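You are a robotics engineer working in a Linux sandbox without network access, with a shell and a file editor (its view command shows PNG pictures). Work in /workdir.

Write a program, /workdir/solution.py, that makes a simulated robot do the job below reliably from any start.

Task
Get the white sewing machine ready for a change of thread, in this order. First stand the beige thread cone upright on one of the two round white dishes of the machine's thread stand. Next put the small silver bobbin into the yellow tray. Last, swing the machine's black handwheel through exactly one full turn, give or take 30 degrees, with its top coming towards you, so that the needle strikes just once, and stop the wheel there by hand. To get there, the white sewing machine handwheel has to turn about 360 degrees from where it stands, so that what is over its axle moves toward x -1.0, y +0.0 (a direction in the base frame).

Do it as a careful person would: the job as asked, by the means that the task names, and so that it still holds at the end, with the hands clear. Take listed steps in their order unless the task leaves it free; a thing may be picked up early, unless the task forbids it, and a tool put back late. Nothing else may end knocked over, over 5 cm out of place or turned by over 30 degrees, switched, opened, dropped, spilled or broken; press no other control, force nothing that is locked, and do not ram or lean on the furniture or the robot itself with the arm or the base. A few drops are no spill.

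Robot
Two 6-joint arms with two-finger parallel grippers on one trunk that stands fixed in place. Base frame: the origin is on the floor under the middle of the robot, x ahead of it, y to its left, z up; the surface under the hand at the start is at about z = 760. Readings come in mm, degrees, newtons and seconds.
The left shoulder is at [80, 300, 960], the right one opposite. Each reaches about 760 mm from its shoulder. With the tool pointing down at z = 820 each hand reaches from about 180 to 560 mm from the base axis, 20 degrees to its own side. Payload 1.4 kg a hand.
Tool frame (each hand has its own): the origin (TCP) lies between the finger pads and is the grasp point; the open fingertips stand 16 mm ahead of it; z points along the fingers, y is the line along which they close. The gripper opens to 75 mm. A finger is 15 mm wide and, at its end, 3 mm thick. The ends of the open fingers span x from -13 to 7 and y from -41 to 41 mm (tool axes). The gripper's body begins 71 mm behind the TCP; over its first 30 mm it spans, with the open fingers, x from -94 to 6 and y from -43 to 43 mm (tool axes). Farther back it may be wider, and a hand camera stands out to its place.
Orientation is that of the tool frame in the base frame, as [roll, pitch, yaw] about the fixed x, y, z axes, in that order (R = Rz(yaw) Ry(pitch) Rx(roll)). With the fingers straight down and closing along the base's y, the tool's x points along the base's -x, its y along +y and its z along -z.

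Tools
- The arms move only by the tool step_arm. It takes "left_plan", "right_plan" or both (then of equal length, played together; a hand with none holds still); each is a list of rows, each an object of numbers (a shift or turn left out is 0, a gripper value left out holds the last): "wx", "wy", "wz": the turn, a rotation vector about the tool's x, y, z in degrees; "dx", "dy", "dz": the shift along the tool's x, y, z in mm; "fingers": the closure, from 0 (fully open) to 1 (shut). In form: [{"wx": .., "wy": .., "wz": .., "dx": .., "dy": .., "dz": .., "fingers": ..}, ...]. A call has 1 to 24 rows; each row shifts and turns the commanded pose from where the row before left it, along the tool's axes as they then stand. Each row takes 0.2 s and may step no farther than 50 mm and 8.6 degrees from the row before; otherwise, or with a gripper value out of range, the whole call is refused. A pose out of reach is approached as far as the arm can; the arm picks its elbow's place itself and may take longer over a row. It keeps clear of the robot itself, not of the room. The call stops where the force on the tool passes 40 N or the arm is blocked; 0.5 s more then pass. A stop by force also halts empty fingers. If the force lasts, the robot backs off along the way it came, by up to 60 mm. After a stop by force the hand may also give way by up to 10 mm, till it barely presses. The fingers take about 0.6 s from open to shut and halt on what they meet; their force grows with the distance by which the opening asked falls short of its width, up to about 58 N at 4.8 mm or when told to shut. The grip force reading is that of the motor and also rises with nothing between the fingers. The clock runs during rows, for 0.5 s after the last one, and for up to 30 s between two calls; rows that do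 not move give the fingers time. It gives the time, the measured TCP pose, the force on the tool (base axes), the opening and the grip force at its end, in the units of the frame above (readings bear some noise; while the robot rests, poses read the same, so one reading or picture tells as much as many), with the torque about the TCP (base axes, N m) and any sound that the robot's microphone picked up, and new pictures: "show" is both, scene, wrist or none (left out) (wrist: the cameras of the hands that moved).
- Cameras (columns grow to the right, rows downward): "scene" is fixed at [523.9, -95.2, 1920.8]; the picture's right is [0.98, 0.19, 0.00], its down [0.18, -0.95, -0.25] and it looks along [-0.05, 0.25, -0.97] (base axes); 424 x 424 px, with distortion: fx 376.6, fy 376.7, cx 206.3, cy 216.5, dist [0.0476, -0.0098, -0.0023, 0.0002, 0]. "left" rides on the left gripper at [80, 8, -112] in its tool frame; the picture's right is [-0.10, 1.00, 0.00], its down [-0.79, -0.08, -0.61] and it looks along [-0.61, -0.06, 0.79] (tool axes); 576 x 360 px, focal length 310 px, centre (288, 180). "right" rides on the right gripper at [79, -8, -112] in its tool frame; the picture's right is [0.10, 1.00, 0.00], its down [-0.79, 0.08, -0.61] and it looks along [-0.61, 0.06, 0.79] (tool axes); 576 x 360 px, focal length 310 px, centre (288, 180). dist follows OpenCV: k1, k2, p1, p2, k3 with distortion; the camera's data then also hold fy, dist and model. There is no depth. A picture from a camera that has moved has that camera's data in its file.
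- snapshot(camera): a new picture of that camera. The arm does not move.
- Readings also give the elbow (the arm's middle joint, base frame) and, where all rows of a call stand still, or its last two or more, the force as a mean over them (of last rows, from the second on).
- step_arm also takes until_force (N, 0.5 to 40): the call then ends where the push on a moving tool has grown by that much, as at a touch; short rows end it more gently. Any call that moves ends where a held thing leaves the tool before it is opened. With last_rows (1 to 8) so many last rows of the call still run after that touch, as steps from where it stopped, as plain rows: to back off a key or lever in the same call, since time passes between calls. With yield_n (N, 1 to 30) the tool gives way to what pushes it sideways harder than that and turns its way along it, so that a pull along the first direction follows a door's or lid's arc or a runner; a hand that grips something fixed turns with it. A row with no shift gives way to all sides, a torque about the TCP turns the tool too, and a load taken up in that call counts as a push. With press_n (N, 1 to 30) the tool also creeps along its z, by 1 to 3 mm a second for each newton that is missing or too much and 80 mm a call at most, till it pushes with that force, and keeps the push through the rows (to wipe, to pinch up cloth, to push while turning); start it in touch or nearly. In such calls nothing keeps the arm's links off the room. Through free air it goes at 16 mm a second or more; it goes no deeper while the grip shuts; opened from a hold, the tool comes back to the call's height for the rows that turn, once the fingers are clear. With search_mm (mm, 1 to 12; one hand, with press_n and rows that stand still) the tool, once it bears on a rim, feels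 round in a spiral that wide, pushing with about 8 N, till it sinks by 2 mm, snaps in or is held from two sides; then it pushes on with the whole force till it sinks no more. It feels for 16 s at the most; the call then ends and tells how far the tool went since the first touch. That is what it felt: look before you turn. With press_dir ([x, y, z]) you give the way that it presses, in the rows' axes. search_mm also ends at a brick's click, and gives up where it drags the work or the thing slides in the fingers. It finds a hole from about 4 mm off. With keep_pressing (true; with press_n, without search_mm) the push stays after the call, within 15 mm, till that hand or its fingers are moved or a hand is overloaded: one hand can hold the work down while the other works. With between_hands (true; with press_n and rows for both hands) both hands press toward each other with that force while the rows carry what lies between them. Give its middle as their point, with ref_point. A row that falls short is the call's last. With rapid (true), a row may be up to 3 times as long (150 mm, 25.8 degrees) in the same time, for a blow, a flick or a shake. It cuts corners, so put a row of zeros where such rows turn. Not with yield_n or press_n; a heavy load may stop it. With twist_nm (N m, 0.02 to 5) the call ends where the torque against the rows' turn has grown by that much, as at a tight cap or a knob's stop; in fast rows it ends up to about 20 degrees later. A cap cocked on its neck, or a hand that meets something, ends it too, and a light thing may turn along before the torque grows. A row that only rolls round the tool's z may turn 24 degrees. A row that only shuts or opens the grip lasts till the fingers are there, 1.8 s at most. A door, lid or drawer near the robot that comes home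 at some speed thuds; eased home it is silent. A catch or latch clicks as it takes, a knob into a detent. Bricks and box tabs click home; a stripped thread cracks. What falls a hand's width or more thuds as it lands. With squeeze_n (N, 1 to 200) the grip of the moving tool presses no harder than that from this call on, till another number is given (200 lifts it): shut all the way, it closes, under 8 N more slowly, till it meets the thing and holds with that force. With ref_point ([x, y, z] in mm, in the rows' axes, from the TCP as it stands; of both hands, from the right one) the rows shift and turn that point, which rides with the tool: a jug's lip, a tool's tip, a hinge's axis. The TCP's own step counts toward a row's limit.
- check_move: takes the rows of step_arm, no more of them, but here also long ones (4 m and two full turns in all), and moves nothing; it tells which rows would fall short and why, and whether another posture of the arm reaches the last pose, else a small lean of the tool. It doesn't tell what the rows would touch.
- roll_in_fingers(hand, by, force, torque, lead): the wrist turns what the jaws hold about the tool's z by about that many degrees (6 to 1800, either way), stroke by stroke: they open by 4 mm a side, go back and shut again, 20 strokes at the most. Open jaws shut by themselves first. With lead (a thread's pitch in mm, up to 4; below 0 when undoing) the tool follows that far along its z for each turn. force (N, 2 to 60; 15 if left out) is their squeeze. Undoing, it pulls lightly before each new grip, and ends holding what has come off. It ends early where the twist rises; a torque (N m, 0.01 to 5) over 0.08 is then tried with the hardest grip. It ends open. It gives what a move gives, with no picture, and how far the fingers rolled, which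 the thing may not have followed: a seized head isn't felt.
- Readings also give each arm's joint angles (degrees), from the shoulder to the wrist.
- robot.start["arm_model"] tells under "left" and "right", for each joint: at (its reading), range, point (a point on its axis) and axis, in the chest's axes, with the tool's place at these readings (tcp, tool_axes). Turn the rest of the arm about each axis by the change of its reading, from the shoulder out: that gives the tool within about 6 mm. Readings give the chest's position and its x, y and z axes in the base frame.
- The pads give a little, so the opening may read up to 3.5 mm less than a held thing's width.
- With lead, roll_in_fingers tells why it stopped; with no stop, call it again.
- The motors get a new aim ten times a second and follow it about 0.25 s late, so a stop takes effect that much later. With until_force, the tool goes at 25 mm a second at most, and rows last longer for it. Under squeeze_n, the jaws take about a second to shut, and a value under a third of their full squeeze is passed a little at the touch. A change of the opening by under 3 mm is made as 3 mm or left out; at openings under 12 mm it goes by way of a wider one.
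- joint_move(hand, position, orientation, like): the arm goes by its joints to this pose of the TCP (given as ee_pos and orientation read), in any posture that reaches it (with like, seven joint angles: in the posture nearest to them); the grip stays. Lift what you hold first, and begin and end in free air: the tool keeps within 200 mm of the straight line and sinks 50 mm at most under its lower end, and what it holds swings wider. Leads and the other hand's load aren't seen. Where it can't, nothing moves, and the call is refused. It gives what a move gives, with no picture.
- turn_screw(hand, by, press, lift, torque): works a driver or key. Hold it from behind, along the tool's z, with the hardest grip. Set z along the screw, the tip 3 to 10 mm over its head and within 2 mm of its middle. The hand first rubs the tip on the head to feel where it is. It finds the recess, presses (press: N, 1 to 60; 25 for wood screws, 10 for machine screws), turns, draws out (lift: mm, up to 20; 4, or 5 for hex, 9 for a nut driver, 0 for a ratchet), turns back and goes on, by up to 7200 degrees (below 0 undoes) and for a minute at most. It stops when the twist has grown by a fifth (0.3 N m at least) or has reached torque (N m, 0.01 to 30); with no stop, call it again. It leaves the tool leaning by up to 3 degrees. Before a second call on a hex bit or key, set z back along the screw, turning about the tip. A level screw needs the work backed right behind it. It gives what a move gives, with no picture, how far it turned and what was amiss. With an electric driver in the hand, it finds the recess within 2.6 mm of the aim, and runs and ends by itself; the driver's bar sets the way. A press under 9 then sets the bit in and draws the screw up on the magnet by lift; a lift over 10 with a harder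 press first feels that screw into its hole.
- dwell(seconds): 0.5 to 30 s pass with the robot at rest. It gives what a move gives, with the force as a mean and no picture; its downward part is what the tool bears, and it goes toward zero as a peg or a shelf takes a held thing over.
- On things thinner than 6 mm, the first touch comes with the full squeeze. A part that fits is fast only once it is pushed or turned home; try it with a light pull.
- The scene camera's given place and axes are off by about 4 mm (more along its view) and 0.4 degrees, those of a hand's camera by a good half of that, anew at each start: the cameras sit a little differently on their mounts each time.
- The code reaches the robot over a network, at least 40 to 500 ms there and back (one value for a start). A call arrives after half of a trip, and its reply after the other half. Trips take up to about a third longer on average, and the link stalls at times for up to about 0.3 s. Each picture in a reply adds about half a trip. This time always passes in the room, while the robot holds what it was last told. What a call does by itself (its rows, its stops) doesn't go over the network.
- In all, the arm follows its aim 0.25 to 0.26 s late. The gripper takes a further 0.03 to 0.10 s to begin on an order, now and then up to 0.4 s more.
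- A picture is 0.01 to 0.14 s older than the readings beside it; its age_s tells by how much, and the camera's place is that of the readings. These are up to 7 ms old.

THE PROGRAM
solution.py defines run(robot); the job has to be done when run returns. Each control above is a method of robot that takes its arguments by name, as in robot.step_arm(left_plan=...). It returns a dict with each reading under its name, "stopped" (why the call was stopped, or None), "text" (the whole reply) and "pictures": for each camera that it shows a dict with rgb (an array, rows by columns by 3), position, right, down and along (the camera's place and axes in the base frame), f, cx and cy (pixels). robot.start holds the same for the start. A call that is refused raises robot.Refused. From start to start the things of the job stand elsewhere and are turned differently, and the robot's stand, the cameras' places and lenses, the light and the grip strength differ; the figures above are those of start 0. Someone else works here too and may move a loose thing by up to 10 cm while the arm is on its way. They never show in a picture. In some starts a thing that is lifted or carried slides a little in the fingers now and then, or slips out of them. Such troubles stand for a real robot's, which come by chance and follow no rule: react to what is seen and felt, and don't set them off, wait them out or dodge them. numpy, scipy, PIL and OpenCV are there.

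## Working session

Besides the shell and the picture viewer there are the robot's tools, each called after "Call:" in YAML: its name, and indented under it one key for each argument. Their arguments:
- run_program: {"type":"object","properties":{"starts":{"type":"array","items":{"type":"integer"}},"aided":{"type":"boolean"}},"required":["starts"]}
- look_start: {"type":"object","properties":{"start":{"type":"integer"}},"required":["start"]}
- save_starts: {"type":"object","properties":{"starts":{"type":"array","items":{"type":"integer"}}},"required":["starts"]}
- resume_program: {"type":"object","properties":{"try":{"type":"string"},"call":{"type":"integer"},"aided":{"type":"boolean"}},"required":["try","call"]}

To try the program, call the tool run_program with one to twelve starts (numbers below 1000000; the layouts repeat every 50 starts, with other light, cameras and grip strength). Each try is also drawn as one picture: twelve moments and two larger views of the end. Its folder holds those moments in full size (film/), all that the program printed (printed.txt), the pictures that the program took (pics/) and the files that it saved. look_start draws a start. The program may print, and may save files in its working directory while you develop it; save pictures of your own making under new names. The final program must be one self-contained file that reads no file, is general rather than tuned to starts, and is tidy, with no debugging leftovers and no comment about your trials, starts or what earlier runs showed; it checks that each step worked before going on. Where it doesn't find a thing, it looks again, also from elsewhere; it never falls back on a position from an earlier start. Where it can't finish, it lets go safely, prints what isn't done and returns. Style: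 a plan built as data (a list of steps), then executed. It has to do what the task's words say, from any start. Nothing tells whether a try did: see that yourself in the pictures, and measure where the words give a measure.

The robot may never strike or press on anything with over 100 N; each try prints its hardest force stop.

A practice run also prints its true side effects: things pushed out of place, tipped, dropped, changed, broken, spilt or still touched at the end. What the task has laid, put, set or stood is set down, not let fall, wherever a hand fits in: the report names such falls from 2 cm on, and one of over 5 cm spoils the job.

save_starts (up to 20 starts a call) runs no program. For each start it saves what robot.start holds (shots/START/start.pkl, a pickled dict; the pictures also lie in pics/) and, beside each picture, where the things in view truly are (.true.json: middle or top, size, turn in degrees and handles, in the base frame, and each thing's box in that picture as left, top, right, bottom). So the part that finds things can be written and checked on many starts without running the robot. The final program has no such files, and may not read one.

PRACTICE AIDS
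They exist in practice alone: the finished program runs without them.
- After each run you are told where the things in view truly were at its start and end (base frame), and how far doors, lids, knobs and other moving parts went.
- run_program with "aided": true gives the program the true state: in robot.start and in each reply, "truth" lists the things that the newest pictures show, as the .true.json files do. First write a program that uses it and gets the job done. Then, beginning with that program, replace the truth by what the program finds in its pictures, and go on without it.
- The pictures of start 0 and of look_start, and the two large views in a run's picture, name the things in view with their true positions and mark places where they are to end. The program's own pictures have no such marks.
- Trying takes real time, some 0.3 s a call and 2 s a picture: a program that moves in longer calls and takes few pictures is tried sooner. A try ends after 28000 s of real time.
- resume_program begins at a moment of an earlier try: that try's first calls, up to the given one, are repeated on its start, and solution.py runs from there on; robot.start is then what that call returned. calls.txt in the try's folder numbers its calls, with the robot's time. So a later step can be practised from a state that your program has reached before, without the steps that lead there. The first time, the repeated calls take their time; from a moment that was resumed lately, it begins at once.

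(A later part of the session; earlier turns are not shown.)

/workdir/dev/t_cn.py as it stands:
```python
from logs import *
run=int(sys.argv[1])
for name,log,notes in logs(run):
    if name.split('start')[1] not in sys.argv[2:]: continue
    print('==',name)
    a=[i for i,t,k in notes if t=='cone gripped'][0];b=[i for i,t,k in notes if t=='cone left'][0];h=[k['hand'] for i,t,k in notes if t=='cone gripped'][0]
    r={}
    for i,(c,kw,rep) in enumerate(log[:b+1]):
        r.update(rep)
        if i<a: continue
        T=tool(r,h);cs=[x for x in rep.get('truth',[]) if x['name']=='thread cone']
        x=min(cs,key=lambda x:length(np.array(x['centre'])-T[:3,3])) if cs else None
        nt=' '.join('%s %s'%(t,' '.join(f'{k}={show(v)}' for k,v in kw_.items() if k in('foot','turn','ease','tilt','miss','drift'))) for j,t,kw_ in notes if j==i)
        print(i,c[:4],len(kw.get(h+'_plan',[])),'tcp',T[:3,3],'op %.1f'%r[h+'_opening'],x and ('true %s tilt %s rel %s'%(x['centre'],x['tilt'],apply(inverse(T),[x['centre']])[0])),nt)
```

```bash
cd /workdir; cat src/f_motion.py src/a_arm.py
```

```text
# ---------------------------------------------------------------- moving the arms

PARKED = np.array([0.0, -15.0, 105.0, 78.0, 90.0, 0.0])


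class Arm:
    """One arm. Its joints are springy: it is told its `target` angles, plus a `trim`, plus what its `push` takes."""

    def __init__(self, rig, hand):
        self.rig, self.hand = rig, hand
        self.load = None    # balls round what the hand carries
        self.refuge = None  # the pose in free air from which it went to work
        self.restart()

    def restart(self):
        self.command, self.target, self.trim, self.push = self.pose, self.joints, np.zeros(6), np.zeros(3)

    def reading(self, name):
        return self.rig.readings[f"{self.hand}_{name}"]

    @property
    def joints(self):
        return np.array(self.reading("joint angles"))[[0, 1, 3, 4, 5, 6]]

    @property
    def pose(self):
        roll, pitch, yaw = self.reading("orientation")
        return shift(self.reading("ee_pos")) @ turn(2, yaw) @ turn(1, pitch) @ turn(0, roll)

    @property
    def opening(self):
        return self.reading("opening")

    @property
    def aimed(self):
        return tool_pose(self.hand, self.target)

    def step(self, rows, **options):
        reply = self.rig.call("step_arm", **{f"{self.hand}_plan": rows}, **options)
        if reply["stopped"] or "out of reach" in reply["text"]:
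            self.restart()
            raise Trouble(reply["stopped"] or f"the {self.hand} arm fell short")

    def play(self, commands, pace):
        """Go through commanded joint angles, starting and ending softly so that the arm does not swing.

        A row takes the tool or the elbow about `pace` mm at the most.
        """
        commands = np.clip(commands, JOINT_LIMITS[0] + (1, 1, 16, 1, 1, 1), JOINT_LIMITS[1] - 1)
        commands = np.vstack([solve_joints(self.hand, self.command, np.inf), commands])
        poses = np.concatenate([self.command[None], tool_pose(self.hand, commands)])
        hops = inverse(poses[:-1]) @ poses[1:]
        swings = np.abs(np.diff(commands[:, :3], axis=0, prepend=commands[:1, :3])) @ (4.0, 5.0, 2.0)
        run = np.cumsum(np.max([length(hops[:, :3, 3]), 6.0 * length(rotvec_of(hops)), swings], axis=0) + 1e-6)
        marks = run[-1] * np.sin(np.linspace(0, np.pi / 2, int(1.6 * run[-1] / pace) + 2)[1:]) ** 2
        poses = tool_pose(self.hand, np.column_stack([np.interp(marks, run, column) for column in commands.T]))
        for first in range(0, len(poses), 24):
            batch = poses[first:first + 24]
            hops = inverse(np.concatenate([self.command[None], batch[:-1]])) @ batch
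            self.step([dict(zip(("dx", "dy", "dz", "wx", "wy", "wz"), map(float, row)))
                       for row in np.hstack([hops[:, :3, 3], rotvec_of(hops)])])
            self.command = batch[-1]

    def follow(self, path, pace, push=None):
        """Go along a path of joint angles while the push changes evenly, or as given for each point."""
        if not (joint_room(path) > -8).all():
            raise Trouble(f"the {self.hand} arm cannot reach")
        pushes = push if np.ndim(push) == 2 else np.linspace(self.push, self.push if push is None else push, len(path))
        self.target, self.push = path[-1], pushes[-1]
        self.play(path + self.trim + spring(self.hand, path, pushes), pace)

    def travel(self, pose):
        """Go to a pose by a way that keeps clear of everything."""
        goal = solve_joints(self.hand, pose)
        if joint_room(goal) < -4:
            raise Trouble(f"the {self.hand} arm cannot reach")
        path = self.rig.room_now().route(self.hand, self.target, goal, self.opening, self.load)
        self.trim, self.refuge = np.zeros(6), None
        self.follow(path, 40.0 if self.load is None else 30.0)
        self.refuge = pose

    def slide(self, pose, pace=12.0, push=None):
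        """Go to a pose in a straight line."""
        self.follow(solve_joints(self.hand, blend(self.aimed, pose, np.linspace(0, 1, 12)), 12.0), pace, push)

    def settle(self, tolerance=2.0):
        """Make up for friction and sag till the tool is where it is meant to be."""
        for _ in range(4):
            miss = inverse(self.aimed) @ self.pose
            if length(miss[:3, 3]) < tolerance and length(rotvec_of(miss)) < 2.0:
                return
            self.trim = np.clip(self.trim + 0.8 * (self.target - self.joints), -5.0, 5.0)
            self.follow(self.target[None], 8.0)

    def lower_to_touch(self, depth):
        """Lower the tool bit by bit till more than friction holds it up; tells whether it did, within the depth."""
        heights, lag = [self.pose[2, 3]], 5.0 + vertical_slack(self.hand, self.target)
        for _ in range(int(3 * depth / lag) + 6):
            self.slide(shift(-lag / 3 * UP) @ self.aimed)
            heights.append(self.pose[2, 3])
            resting = len(heights) > 2 and heights[-3] - heights[-1] < lag / 6
            if resting and heights[-1] > tool_pose(self.hand, self.target + self.trim)[2, 3] + lag:
                return True
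        return False

    def rest(self, push=(0.0, 0.0, 0.0)):
        """Aim at where the tool is, so that it bears nothing and does not spring away on letting go."""
        self.trim, self.push = np.zeros(6), np.array(push, float)
        self.follow(self.joints[None], 10.0)

    def fingers(self, opening, squeeze=200.0):
        self.step([{"fingers": float(np.clip(1.0 - opening / WIDEST, 0, 1))}], squeeze_n=squeeze)

    def rise(self, height):
        """Lift the tool straight toward a height, as far as there is reach and room."""
        if self.aimed[2, 3] < height:
            poses = blend(self.aimed, backed(self.aimed, 0.0, height - self.aimed[2, 3]), np.linspace(0, 1, 12))
            ease = self.rig.room_now().ease(self.hand, poses[:, None], self.opening, ignoring=("cone",))
            self.slide(poses[np.cumprod(ease >= min(ease[0], 0.3)).sum() - 1], 25.0)

    def park(self):
        """Fold the arm up where it hides least of the table from the scene camera."""
        view = self.rig.overview
        options = PARKED - np.outer((10, 35, 60, 85), np.eye(6)[0])
        pixels = view.project(table_spots(self.rig.machine, 30.0))
        hidden = [sample(view.ball_mask(*arm_balls(self.hand, joints, WIDEST)).astype(np.float32), pixels).sum()
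                  for joints in options]
        best = options[np.argmin(hidden + 2.0 * np.arange(len(options)))]
        if np.abs(best - self.target).max() > 1:
            self.travel(tool_pose(self.hand, best))


class Rig:
    """The robot: its arms, its cameras, its newest readings and the room round it."""

    def __init__(self, robot):
        self.robot, self.readings = robot, robot.start
        self.arms = {hand: Arm(self, hand) for hand in HANDS}
        self.camera_fixes = {camera: np.eye(4) for camera in ("scene", *HANDS)}
        self.machine = self.room = self.overview = None

    def call(self, control, **arguments):
        try:
            reply = getattr(self.robot, control)(**arguments)
        except self.robot.Refused as refusal:
            raise Trouble(f"the robot refused: {refusal}") from refusal
        self.readings = {**self.readings, **reply}
        return reply

    def room_now(self):
        for hand, arm in self.arms.items():
            self.room.put_balls(hand, *np.array_split(np.column_stack(arm_balls(hand, arm.joints, arm.opening)), 8))
        return self.room

    def look(self, camera):
        """A new picture in which whatever the robot itself hides is marked as covered."""
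        view = View(self.call("snapshot", camera=camera)["pictures"][camera])
        view.pose = view.pose @ self.camera_fixes[camera]
        for hand, arm in self.arms.items():
            if hand == camera:
                view.covered |= view.shape_mask([apply(arm.pose, shape) for shape in gripper_shapes(arm.opening)], 8)
            elif camera == "scene":
                view.covered |= view.ball_mask(*arm_balls(hand, arm.joints, arm.opening))
        return view
"""Ready the sewing machine for a change of thread: cone on a dish, bobbin in the tray, one turn of the wheel."""
from collections import Counter, namedtuple
from functools import cached_property

import cv2
import numpy as np
from scipy import ndimage, spatial, special
from scipy.spatial.transform import Rotation

HANDS = ("left", "right")
UP = np.array([0.0, 0.0, 1.0])


class Trouble(Exception):
    """A step did not go as planned."""


# ---------------------------------------------------------------- frames (4 x 4 matrices; mm and degrees)

def turn(axis, degrees):
    """Rotation about coordinate axis 0, 1 or 2; an array of angles gives a stack of frames."""
    angle = np.radians(degrees)
    i, j = (axis + 1) % 3, (axis + 2) % 3
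    frame = np.tile(np.eye(4), np.shape(angle) + (1, 1))
    frame[..., i, i] = frame[..., j, j] = np.cos(angle)
    frame[..., j, i] = np.sin(angle)
    frame[..., i, j] = -np.sin(angle)
    return frame


def shift(offset):
    offset = np.asarray(offset, float)
    frame = np.tile(np.eye(4), offset.shape[:-1] + (1, 1))
    frame[..., :3, 3] = offset
    return frame


def twist(rotvec):
    rotvec = np.asarray(rotvec, float)
    frame = np.tile(np.eye(4), rotvec.shape[:-1] + (1, 1))
    frame[..., :3, :3] = Rotation.from_rotvec(np.radians(rotvec)).as_matrix()
    return frame


def rotvec_of(frame):
    return Rotation.from_matrix(frame[..., :3, :3]).as_rotvec(degrees=True)


def apply(frame, points):
    """Points (n x 3) given in a frame, or in each of a stack of frames, as seen from outside."""
    return np.asarray(points, float) @ np.swapaxes(frame[..., :3, :3], -1, -2) + frame[..., None, :3, 3]


def wrap(degrees):
    return (degrees + 180.0) % 360.0 - 180.0


def heading(vector):
    return np.degrees(np.arctan2(vector[..., 1], vector[..., 0]))


def length(vectors):
    return np.linalg.norm(vectors, axis=-1)


def combinations(*ranges):
    """Every combination of the given values, as one array for each range."""
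    return [axis.ravel() for axis in np.meshgrid(*ranges, indexing="ij")]


def blend(start, end, shares):
    """Poses on the straight way between two poses."""
    shares = np.asarray(shares, float)[:, None]
    poses = start @ twist(shares * rotvec_of(inverse(start) @ end))
    poses[:, :3, 3] = start[:3, 3] + shares * (end[:3, 3] - start[:3, 3])
    return poses


inverse = np.linalg.inv


# ---------------------------------------------------------------- the arms

ARM_BASE = {"left": (60.0, 300.0, 960.0), "right": (60.0, -300.0, 960.0)}
JOINT_SIGNS = {"left": np.array([-1, 1, 1, 1, -1, -1]), "right": np.ones(6)}
JOINT_ZEROS = np.array([0, 0, 90, 0, 90, 0])
JOINT_LIMITS = np.array([[-148, -88, 2, -88, 2, -118], [173, 118, 175, 88, 178, 118]])
JOINT_STIFFNESS = np.array([80.0, 80.0, 80.0, 10.0, 10.0, 10.0])  # N m per radian
JOINT_SLACK = np.array([0.25, 0.85, 0.6, 0.65, 0.6, 0.4])         # how far friction may hold a joint back
SHOULDER, UPPER_ARM, FOREARM, WRIST, FLANGE = 20.0, 264.0, (245.0, 0.0, 60.0), 74.0, (166.3, 0.0, -44.0)
FINGERTIP = 16.0
WIDEST = 75.0


def aim(azimuth, dip, roll=0.0):
    """Tool orientation whose fingers point along the azimuth and dip below the horizontal."""
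    return turn(2, azimuth) @ turn(1, dip) @ turn(0, roll) @ turn(1, 90.0)


def backed(pose, back, up, nod=0.0):
    """The tool's pose drawn back on the level, raised, and dipped farther."""
    ahead = pose[..., :3, 2] * (1, 1, 0)
    return shift(up * UP - back * ahead / np.maximum(length(ahead)[..., None], 1e-6)) @ pose @ turn(1, nod)


def link_frames(hand, joints):
    """Frames of the upper arm, forearm, wrist, hand mount and tool."""
    angles = JOINT_SIGNS[hand] * (np.asarray(joints, float) - JOINT_ZEROS)
    upper = shift(ARM_BASE[hand]) @ turn(2, angles[..., 0]) @ shift([SHOULDER, 0, 0]) @ turn(1, angles[..., 1])
    fore = upper @ shift([0, 0, UPPER_ARM]) @ turn(1, angles[..., 2])
    wrist = fore @ shift(FOREARM) @ turn(1, angles[..., 3])
    mount = wrist @ shift([WRIST, 0, 0]) @ turn(2, -angles[..., 4])
    tool = mount @ turn(0, angles[..., 5]) @ shift(FLANGE) @ turn(1, 90.0)
    return upper, fore, wrist, mount, tool


def tool_pose(hand, joints):
    return link_frames(hand, joints)[-1]


def solve_joints(hand, poses, shortfall=0.0):
    """Joint angles for tool poses; not-a-number where the stretched arm misses them by more than the shortfall."""
    flange = poses @ turn(1, -90.0)
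    centre = (flange @ shift(-np.array(FLANGE)))[..., :3, 3] - ARM_BASE[hand]
    swing = heading(centre)
    local = turn(2, -swing) @ flange
    dip = np.degrees(np.arctan2(-local[..., 2, 0], local[..., 0, 0]))
    yaw = -np.degrees(np.arcsin(np.clip(local[..., 1, 0], -1, 1)))
    rest = turn(2, yaw) @ turn(1, -dip) @ local
    roll = np.degrees(np.arctan2(rest[..., 2, 1], rest[..., 1, 1]))
    out = length(centre[..., :2]) - SHOULDER - WRIST * np.cos(np.radians(dip))
    up = centre[..., 2] + WRIST * np.sin(np.radians(dip))
    span = np.hypot(out, up)
    cosine = (UPPER_ARM ** 2 + span ** 2 - length(FOREARM) ** 2) / (2 * UPPER_ARM * span)
    cosine = np.where(span < UPPER_ARM + length(FOREARM) + shortfall, np.clip(cosine, -1, 1), np.nan)
    lean = np.pi / 2 - np.arctan2(up, out) - np.arccos(cosine)
    slope = np.arctan2(up - UPPER_ARM * np.cos(lean), out - UPPER_ARM * np.sin(lean))
    fore = np.degrees(np.arctan2(FOREARM[2], FOREARM[0]) - slope)
    angles = np.stack([swing, np.degrees(lean), fore - np.degrees(lean), dip - fore, yaw, roll], axis=-1)
    return JOINT_SIGNS[hand] * angles + JOINT_ZEROS


def joint_room(joints):
    """Degrees to the nearest joint limit or to a stretched elbow; negative where out of reach."""
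    room = np.minimum(joints - JOINT_LIMITS[0], JOINT_LIMITS[1] - joints)
    room[..., 2] -= 18.0
    return np.nan_to_num(room.min(axis=-1), nan=-99.0)


def spring(hand, joints, force):
    """How far past their angles the springy joints must be told to go, for the fingertips to push with `force`."""
    probes = joints[..., None, :] + np.vstack([np.zeros(6), 0.01 * np.eye(6)])
    tips = apply(tool_pose(hand, probes), [(0, 0, FINGERTIP)])[..., 0, :]
    levers = (tips[..., 1:, :] - tips[..., :1, :]) / 1000.0 / np.radians(0.01)
    return np.degrees((levers @ force[..., None])[..., 0] / JOINT_STIFFNESS)


def vertical_slack(hand, joints):
    """How far friction alone may hold the tool above its command."""
    heights = tool_pose(hand, joints + np.vstack([np.zeros(6), np.diag(JOINT_SLACK)]))[:, 2, 3]
    return np.abs(heights[1:] - heights[0]).sum()


def chain(start, end, count):
    """Balls (x, y, z, radius) in a row."""
    return np.linspace(start, end, count)


def finger_balls(opening):
    balls = []
    for side in (-1, 1):
        pad = side * opening / 2
        balls += [chain((-3, pad + side * 2, 9, 7), (-8, pad + side * 7, -22, 12), 4),
                  chain((-8, pad + side * 11, -40, 15), (-8, pad + side * 16, -60, 18), 2),
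                  chain((-24, pad + side * 8, -36, 14), (-56, pad + side * 12, -64, 18), 3)]
    return np.vstack(balls)


HAND_BALLS = np.vstack([[(x, y, -88, 22) for x in (-14, -44, -74) for y in (-28, 0, 28)],
                        [(-44, 0, -120, 36)], chain((5, 0, -135, 12), (55, 0, -128, 12), 4), [(88, -9, -118, 23), (88, 9, -118, 23)]])
LINK_BALLS = (np.vstack([chain((0, 0, 0, 44), (0, 0, 200, 44), 6), [(0, 0, UPPER_ARM, 62)]]),
              np.vstack([[(35, 0, 45, 62)], chain((80, 0, 60, 40), (245, 0, 60, 40), 6)]),
              np.array([(35, 0, 25, 38), (74, 0, 45, 38), (74, 0, 65, 38)]),
              np.array([(-12, 0, 0, 40), (18, 0, 0, 38)]))
SHOULDER_BALLS = 4
BALLS_BEFORE_FINGERS = len(np.vstack(LINK_BALLS + (HAND_BALLS,)))


def gripper_shapes(opening):
    """The fingers and the gripper's body as convex shapes in the tool's frame."""
    finger = np.array([(2, 0, 16), (-6, 0, 16), (2, 3, 16), (-6, 3, 16), (6, 0, -50), (-60, 0, -55), (6, 22, -55),
                       (-30, 32, -62), (6, 26, -66), (6, 0, -66)]) + (0, opening / 2, 0)
    body = np.column_stack(combinations((-94, 8), (-52, 52), (-101, -68)))
    return finger, finger * (1, -1, 1), body


def arm_balls(hand, joints, opening, load=None):
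    """Centres and radii of balls that cover an arm; `load` holds more balls in the tool's frame."""
    tool = [HAND_BALLS, finger_balls(opening)] + ([] if load is None else [load])
    groups = LINK_BALLS + (np.vstack(tool),)
    centres = [apply(frame, balls[:, :3]) for frame, balls in zip(link_frames(hand, joints), groups)]
    return np.concatenate(centres, axis=-2), np.concatenate([balls[:, 3] for balls in groups])
```

```bash
cd /workdir; cat src/i_bobbin.py; cat dev/build.py
```

```text
# ---------------------------------------------------------------- the bobbin
# The fingertips go down on the table on either side of it and pinch its rims.

PINCH = shift([3.0, 0.0, 5.0 - FINGERTIP])  # from the middle of the pinched bobbin to the tool
PICK_OPENING, LAY_OPENING = 56.0, 42.0


def top_grip(place, azimuth, dip):
    return shift(place + 7.0 * UP) @ aim(azimuth, dip) @ PINCH


def hovering(grip, distance):
    """The tool drawn back along its fingers, so that the hand's camera still sees the place."""
    return shift(0.2 * distance * UP) @ grip @ shift([0, 0, -0.8 * distance])


def top_grip_eases(job, hand, place, dip, opening):
    """For each azimuth, the ease of a grip at a place, with reach to spare."""
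    grips, outward = top_grip(place, AZIMUTHS, dip), place - ARM_BASE[hand]
    stages = np.stack([hovering(grips, distance) for distance in (0.0, 30.0, 70.0)], axis=1)
    ease = job.rig.room_now().ease(hand, stages, opening, touching=("table",), ignoring=("bobbin",))
    stretched = joint_room(solve_joints(hand, shift(20.0 * outward / length(outward)) @ grips)) < 0
    return np.minimum(ease, 0.7) - 0.3 * stretched - 0.001 * np.abs(wrap(AZIMUTHS - heading(outward)))


def best_pinching(job, hand, place, dip):
    """The ease and the azimuth of the best grip that has nothing dark under its fingertips and has not failed yet."""
    eases = top_grip_eases(job, hand, place, dip, PICK_OPENING)
    tips = np.column_stack(combinations((-12, 6), np.array([-0.7, -0.5, 0.5, 0.7]) * PICK_OPENING, [FINGERTIP]))
    ground = job.rig.overview.values("light", apply(top_grip(place, AZIMUTHS, dip), tips), 1.0)
    eases -= 1 - ramp(ground, 0.3, 0.5).mean(axis=1)
    for failed_hand, azimuth in job.failed_grips:
        eases -= 0.12 * (failed_hand == hand) * (np.abs(wrap(AZIMUTHS - azimuth)) < 25)
    return eases.max(), AZIMUTHS[np.argmax(eases)]


def best_laying(job, hand, tray, dip):
    """The ease of laying down a bobbin taken at that dip, and the tool's pose for it in the tray's frame."""
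    options = []
    for offset, change in zip(*combinations((0.0, -25.0, 25.0), (0.0, -10.0, 10.0, -20.0, 20.0))):
        place = apply(tray, [(offset, 0, TRAY_FLOOR)])[0]
        eases = top_grip_eases(job, hand, place, dip + change, LAY_OPENING) - 0.004 * abs(offset) - 0.012 * abs(change)
        options.append((eases.max(), inverse(tray) @ top_grip(place, AZIMUTHS[np.argmax(eases)], dip + change)))
        if options[0][0] > 0.4:
            break
    return max(options, key=lambda option: option[0])


def choose_bobbin_grip(job, place, tray):
    options = []
    for hand in HANDS:
        for dip in (100.0, 90.0, 80.0, 70.0, 60.0, 50.0):
            picking, azimuth = best_pinching(job, hand, place, dip)
            if picking > -0.5:
                laying = best_laying(job, hand, tray, dip)[0]
                options.append((min(picking, laying + 0.2) - 0.005 * abs(dip - 80), hand, azimuth, dip))
    score, *choice = max(options, default=(-1.0,))
    job.note("bobbin grip", best=score, choice=" ".join(map(str, choice)))  # DEV
    if score < -0.5:
        raise Trouble("neither arm reaches both the bobbin and the tray")
    return choice


def approach_bobbin(job, place, azimuth, dip):
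    """Bring the hand just over the bobbin in two stages, each with a look; gives its place as the hand sees it."""
    rig, arm = job.rig, job.arm
    arm.travel(hovering(top_grip(place, azimuth, dip), 70.0))
    arm.fingers(PICK_OPENING)
    arm.settle(4.0)
    view = rig.look(arm.hand)
    fix = shift(fingertip_offset(view, arm.pose, arm.opening))
    view.pose, rig.camera_fixes[arm.hand] = view.pose @ fix, rig.camera_fixes[arm.hand] @ fix
    likeness, seen = sight_bobbin(view, place, 45.0, 16.0)
    job.note("bobbin seen", guess=place, seen=seen, scores=[likeness], reach=45, doubt=16)  # DEV
    if likeness > 0.33:
        job.false_leads.pop()
        arm.slide(hovering(top_grip(seen, azimuth, dip), 28.0))
        arm.settle()
        guess = seen  # DEV
        likeness, seen = sight_bobbin(rig.look(arm.hand), seen, 18.0, 12.0)
        job.note("bobbin seen", guess=guess, seen=seen, scores=[likeness], reach=18, doubt=12)  # DEV
    if likeness <= 0.33:
        raise job.lose_track("bobbin")
    return seen


def straddle_bobbin(job, place, azimuth, dip):
    """Put the open fingertips down on either side of the bobbin; gives its place, seen afresh unless it is hidden."""
    arm, goal = job.arm, place
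    for _ in range(3):
        arm.slide(backed(top_grip(goal, azimuth, dip), 0.0, 12.0))
        arm.settle(1.5)
        arm.lower_to_touch(30.0)
        arm.rest()
        view, level = job.rig.look(arm.hand), apply(arm.pose, [(2.0, 0.0, FINGERTIP)])[0, 2] - 2.0
        top = view.on_level(view.project(place + BOBBIN_HEIGHT * UP), level + BOBBIN_HEIGHT)[0]
        likeness, seen = sight_bobbin(view, top - BOBBIN_HEIGHT * UP, 18.0, 4.0)
        job.note("bobbin seen", guess=top - BOBBIN_HEIGHT * UP, seen=seen, scores=[likeness], reach=18, doubt=4)  # DEV
        place = seen if likeness > 0.42 else place
        miss = (place - (arm.pose @ inverse(PINCH))[:3, 3]) * (1, 1, 0)
        ahead, aside, _ = miss @ turn(2, azimuth)[:3, :3]
        job.note("table", ahead=ahead, aside=aside, level=level, z=place[2] - level, goal=goal[2] - level)  # DEV
        if abs(ahead) < 4.5 and abs(aside) < 10:
            break
        goal = goal + 0.8 * miss
        arm.slide(backed(arm.aimed, 0.0, 14.0))
    else:
        raise Trouble("the fingertips do not come down beside the bobbin")
    return place


def take_bobbin(job):
    tray, place = locate(job, "tray"), locate(job, "bobbin")[:3, 3]
    job.false_leads.append(place)
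    job.record("bobbin", None)
    hand, azimuth, dip = choose_bobbin_grip(job, place, tray)
    job.failed_grips.append((hand, azimuth))
    arm = job.use(hand)
    place = straddle_bobbin(job, approach_bobbin(job, place, azimuth, dip), azimuth, dip)
    arm.fingers(0.0, 20.0)
    job.note("bobbin gripped", opening=arm.opening)  # DEV
    if not 8 < arm.opening < 30:
        raise job.lose_track("bobbin")
    job.origin, job.failed_grips = arm.pose, []
    job.take_up("bobbin", inverse(arm.pose) @ shift(place))
    arm.slide(backed(arm.aimed, 8.0, 40.0))
    arm.refuge = None
    check_hold(job)


def sight_tray(job, tray, reach):
    """Where the hand's camera shows the tray, within reach of a pose, and how far its ends are from that."""
    seen = find_tray(job.rig.look(job.arm.hand), patch(tray[:3, 3], reach, 6.0))
    job.note("tray seen", tray=tray, seen=seen, opening=job.arm.opening)  # DEV
    if seen is None:
        raise job.lose_track("tray")
    seen = seen if seen[:3, 0] @ tray[:3, 0] > 0 else seen @ turn(2, 180.0)
    return seen, length(apply(seen - tray, [(-60, 0, 0), (60, 0, 0)])).max()


def hover_over_tray(job):
    """Carry the bobbin over the tray. Gives the tray's pose as the hand sees it and the laying pose in its frame."""
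    arm = job.arm
    for _ in range(3):
        tray = locate(job, "tray")
        ease, grip = best_laying(job, arm.hand, tray, np.degrees(np.arctan2(-job.hold[2, 2], -job.hold[0, 2])))
        job.note("laying", ease=ease, grip=grip, dip=np.degrees(np.arcsin(-grip[2, 2])))  # DEV
        arm.travel(hovering(tray @ grip, 70.0))
        arm.settle(4.0)
        check_hold(job)
        seen, moved = sight_tray(job, tray, 120.0)
        if moved < 40:
            return seen, grip
        job.record("tray", shift((TABLE_TOP - seen[2, 3]) * UP) @ seen)
    raise job.lose_track("tray")


def lay_bobbin(job):
    rig, arm = job.rig, job.arm
    tray, grip = hover_over_tray(job)
    arm.slide(backed(tray @ grip, 5.0, 32.0))
    arm.settle(3.0)
    if sight_tray(job, tray, 30.0)[1] > 25:
        raise job.lose_track("tray")
    arm.slide(backed(tray @ grip, 0.0, 18.0))
    set_down(job, LAY_OPENING)
    arm.slide(backed(arm.aimed, 0.0, 30.0), push=np.zeros(3))
    arm.slide(hovering(arm.aimed, 45.0))
    arm.fingers(WIDEST)
    job.bobbin_laid = bobbin_shows_in_tray(rig.look(arm.hand), tray)
    job.note("laid", ok=job.bobbin_laid)  # DEV
    if not job.bobbin_laid:
        arm.park()
        job.bobbin_laid = bobbin_shows_in_tray(rig.look("scene"), tray)
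    if not job.bobbin_laid:
        raise Trouble("the bobbin does not show in the tray")
import glob,sys,re
def text(dev=True):
    s=''.join(open(f).read() for f in sorted(glob.glob('/workdir/src/?_*.py')))
    return s if dev else ''.join(l for l in s.splitlines(True) if not l.rstrip().endswith('# DEV'))
if __name__=='__main__':
    open('/workdir/dev/S.py','w').write(text())
    if len(sys.argv)>1:
        if sys.argv[1]=='final': open('/workdir/solution.py','w').write(text(False))
        else:
            extra=open(sys.argv[2]).read() if len(sys.argv)>2 else ''
            open('/workdir/solution.py','w').write(text()+extra+"\n\nimport sys;sys.path.insert(0,'/workdir/dev')\nimport harness\nrun=harness.wrapped(run)\n")
```

```bash
cd /workdir; cat dev/t_sum.py; python dev/t_sum.py 032; python dev/t_cn.py 032 200; python dev/build.py dev; wc -l solution.py
```

```text
from logs import *
def brief(name,log,notes):
    out=[name.split('start')[1]]
    F=[(length(np.array(r[h+'_ft_force'])),i) for i,(c,k,r) in enumerate(log) for h in HANDS if h+'_ft_force' in r]
    out.append('maxF %.0f@%d'%max(F))
    st=[i for i,(c,k,r) in enumerate(log) if r.get('stopped')]
    if st: out.append('stops %s'%st)
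    for i,t,kw in notes:
        if t=='cone grip': out.append('cg %s%.2f'%(kw['which'] and kw['which'][0],kw['best']))
        if t=='cone regrip': out.append('REGRIP')
        if t=='placing': out.append('pl %.2f'%kw['ease'])
        if t=='down': out.append('down%s'%np.round(kw['miss']).astype(int).tolist())
        if t=='cone seen' and kw['seen'] is None: out.append('CONE-UNSEEN@%d'%i)
        if t in('cone held','cone gripped','cone left') and kw['seen'] is None: out.append(t.upper()+' unseen@%d'%i)
        if t=='bobbin grip': out.append('| bg %.2f %s'%(kw['best'],kw['choice']))
        if t=='bobbin seen': out.append('%.2f'%kw['scores'][0])
        if t=='table': out.append('T(%.0f %.0f z%.0f g%.0f)'%(kw['ahead'],kw['aside'],kw['z'],kw['goal']))
        if t=='laid' and not kw['ok']: out.append('LAID-UNSEEN@%d'%i)
        if t=='crank': out.append('| cr %.2f %s'%(kw['score'],kw['which'][0]))
        if t=='search': out.append('SEARCH %s@%d'%(kw['thing'],i))
        if t=='TROUBLE': out.append('TROUBLE@%d %s'%(i,kw['what'][:45]))
    s=[kw for i,t,kw in notes if t=='stroke'];w=[kw for i,t,kw in notes if t=='wheel']
    if s: out.append('strokes %d N%.0f T%.1f unmarked %d est %.0f true %s'%(len(s),max(k['press'] for k in s),max(k['drive'] for k in s),sum(k['mark'] is None for k in w),w[-1]['turned'],w[-1]['true']))
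    print(*out)
if __name__=='__main__':
    for x in logs(*map(int,sys.argv[1:])): brief(*x)
200 maxF 19@30 cg l1.07 pl 0.53 down[3, -1, 12] | bg 0.66 left -70.0 80.0 0.77 0.80 0.82 T(-0 1 z-0 g-0) down[0, 0, 4] | cr 0.33 l strokes 17 N12 T3.5 unmarked 5 est 354 true [354.5]
203 maxF 19@107 cg l0.98 pl 0.39 down[1, 0, 8] | bg 0.65 left -70.0 80.0 0.75 0.79 0.80 T(0 -0 z-2 g-3) down[1, -1, 5] | cr 0.40 r strokes 15 N11 T3.3 unmarked 5 est 355 true [355.1]
206 maxF 17@117 cg r1.04 pl 0.53 down[4, 3, 5] | bg 0.70 right 10.0 80.0 0.70 0.17 TROUBLE@46 the bobbin is not where it seemed to be | bg 0.56 right -90.0 70.0 0.79 0.66 0.77 T(4 -6 z-1 g0) down[-2, 3, 4] | cr 0.58 r strokes 16 N11 T3.1 unmarked 3 est 362 true [361.8]
239 maxF 18@76 cg r1.23 pl 0.65 down[8, 2, 5] | bg 0.57 left -10.0 90.0 0.65 0.54 0.80 T(2 -0 z-1 g2) down[3, -3, 1] | cr 0.69 r strokes 15 N11 T3.3 unmarked 6 est 356 true [356.6]
240 maxF 19@25 cg r1.04 pl 0.55 down[7, 0, 6] | bg 0.70 right 10.0 80.0 0.78 0.82 0.80 T(-0 0 z-0 g0) down[0, 2, 3] | cr 0.59 r strokes 18 N10 T2.9 unmarked 5 est 357 true [357.0]
241 maxF 20@136 stops [111] cg l0.93 pl 0.46 down[4, 0, 8] | bg 0.65 left -50.0 70.0 0.78 0.74 0.68 T(-2 -2 z-2 g-1) down[1, 1, 3] | cr 0.35 r TROUBLE@111 stopped in row 7 (right hand): the arm was bl | cr 0.35 r strokes 15 N10 T3.2 unmarked 10 est 361 true [360.4]
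243 maxF 16@28 cg r1.03 pl 0.50 down[3, 2, 3] | bg 0.70 right 30.0 80.0 0.64 0.56 0.56 T(-1 -0 z0 g-1) down[1, 4, 2] | cr 0.69 r strokes 16 N11 T3.0 unmarked 4 est 361 true [360.8]
245 maxF 21@86 cg r1.24 pl 0.70 down[9, 0, -1] | bg 0.63 left -40.0 70.0 0.71 0.80 0.77 T(-1 0 z-1 g-2) down[8, -2, 6] | cr 0.69 r strokes 16 N11 T4.2 unmarked 7 est 368 true [367.1]
== 032_start200
24 snap 0 tcp [635.4 101.1 881.1] op 41.8 true [620.0, 99.0, 854.0] tilt 0 rel [30.2 -7.4 -3.5] cone gripped 
25 step 4 tcp [635.9 101.4 882.1] op 41.8 true [620.0, 100.0, 854.0] tilt 0 rel [31.3 -6.8 -3.9] 
26 step 5 tcp [632.1 102.4 917.2] op 41.8 true [617.0, 101.0, 889.0] tilt 1 rel [31.1 -6.6 -3.9] 
27 step 2 tcp [626.5 103.9 909.5] op 41.8 true [611.0, 104.0, 881.0] tilt 0 rel [31.8 -5.3 -3.7] 
28 snap 0 tcp [626.5 103.9 909.5] op 41.8 true [611.0, 104.0, 881.0] tilt 0 rel [31.8 -5.3 -3.7] cone held foot=[-3.5 3.1 -9.1] turn=[-0.62 6.2 1.48] placing ease=0.53 tilt=[-1.37 0.24] drift=[13.4 3.8 -9.0]
29 step 24 tcp [ 749.7  276.3 1120.9] op 41.8 true [740.0, 270.0, 1093.0] tilt 13 rel [29.2 -4.6 -6.1] 
30 step 4 tcp [ 762.2  269.3 1108.7] op 41.8 true [752.0, 265.0, 1081.0] tilt 13 rel [28.9 -3.6 -6.5] 
31 step 2 tcp [ 764.1  269.8 1108.1] op 41.8 true [755.0, 264.0, 1080.0] tilt 14 rel [29.1 -5.1 -5.7] 
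32 step 2 tcp [ 765.9  269.2 1105. ] op 41.8 true [757.0, 265.0, 1077.0] tilt 13 rel [28.9 -3.9 -5.5] 
33 snap 0 tcp [ 765.9  269.2 1105. ] op 41.8 true [757.0, 265.0, 1077.0] tilt 13 rel [28.9 -3.9 -5.5] cone held foot=[-0.50 -2.2 5.6] turn=[0.81 -2.3 -0.77]
34 step 4 tcp [ 771.9  269.2 1082.8] op 41.8 true [762.0, 264.0, 1055.0] tilt 13 rel [28.9 -4.9 -6.4] 
35 step 2 tcp [ 771.9  269.4 1076. ] op 41.8 true [763.0, 264.0, 1048.0] tilt 13 rel [28.9 -5.1 -5.5] 
36 step 2 tcp [ 773.3  269.2 1073.8] op 41.8 true [764.0, 264.0, 1046.0] tilt 14 rel [28.7 -4.9 -6.3] 
37 step 2 tcp [ 774.4  269.6 1073.9] op 41.8 true [766.0, 264.0, 1046.0] tilt 14 rel [28.6 -5.3 -6.1] 
38 step 3 tcp [ 774.4  268.3 1073. ] op 41.8 true [766.0, 264.0, 1046.0] tilt 13 rel [27.6 -4.  -6.2] down miss=[3.0 -1.01 11.8]
39 step 1 tcp [ 774.3  268.2 1072.9] op 42.2 true [766.0, 264.0, 1046.0] tilt 13 rel [27.5 -3.9 -6.1] 
40 step 1 tcp [ 774.3  268.3 1072.8] op 75.0 true [788.0, 263.0, 1041.0] tilt 3 rel [30.6 -4.8 16.3] 
41 step 24 tcp [ 702.   269.7 1081.2] op 75.0 true [784.0, 262.0, 1039.0] tilt 0 rel [34.4 -6.4 85.7] 
42 snap 0 tcp [ 702.   269.7 1081.2] op 75.0 true [784.0, 262.0, 1039.0] tilt 0 rel [34.4 -6.4 85.7] cone left 
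1805 solution.py
```

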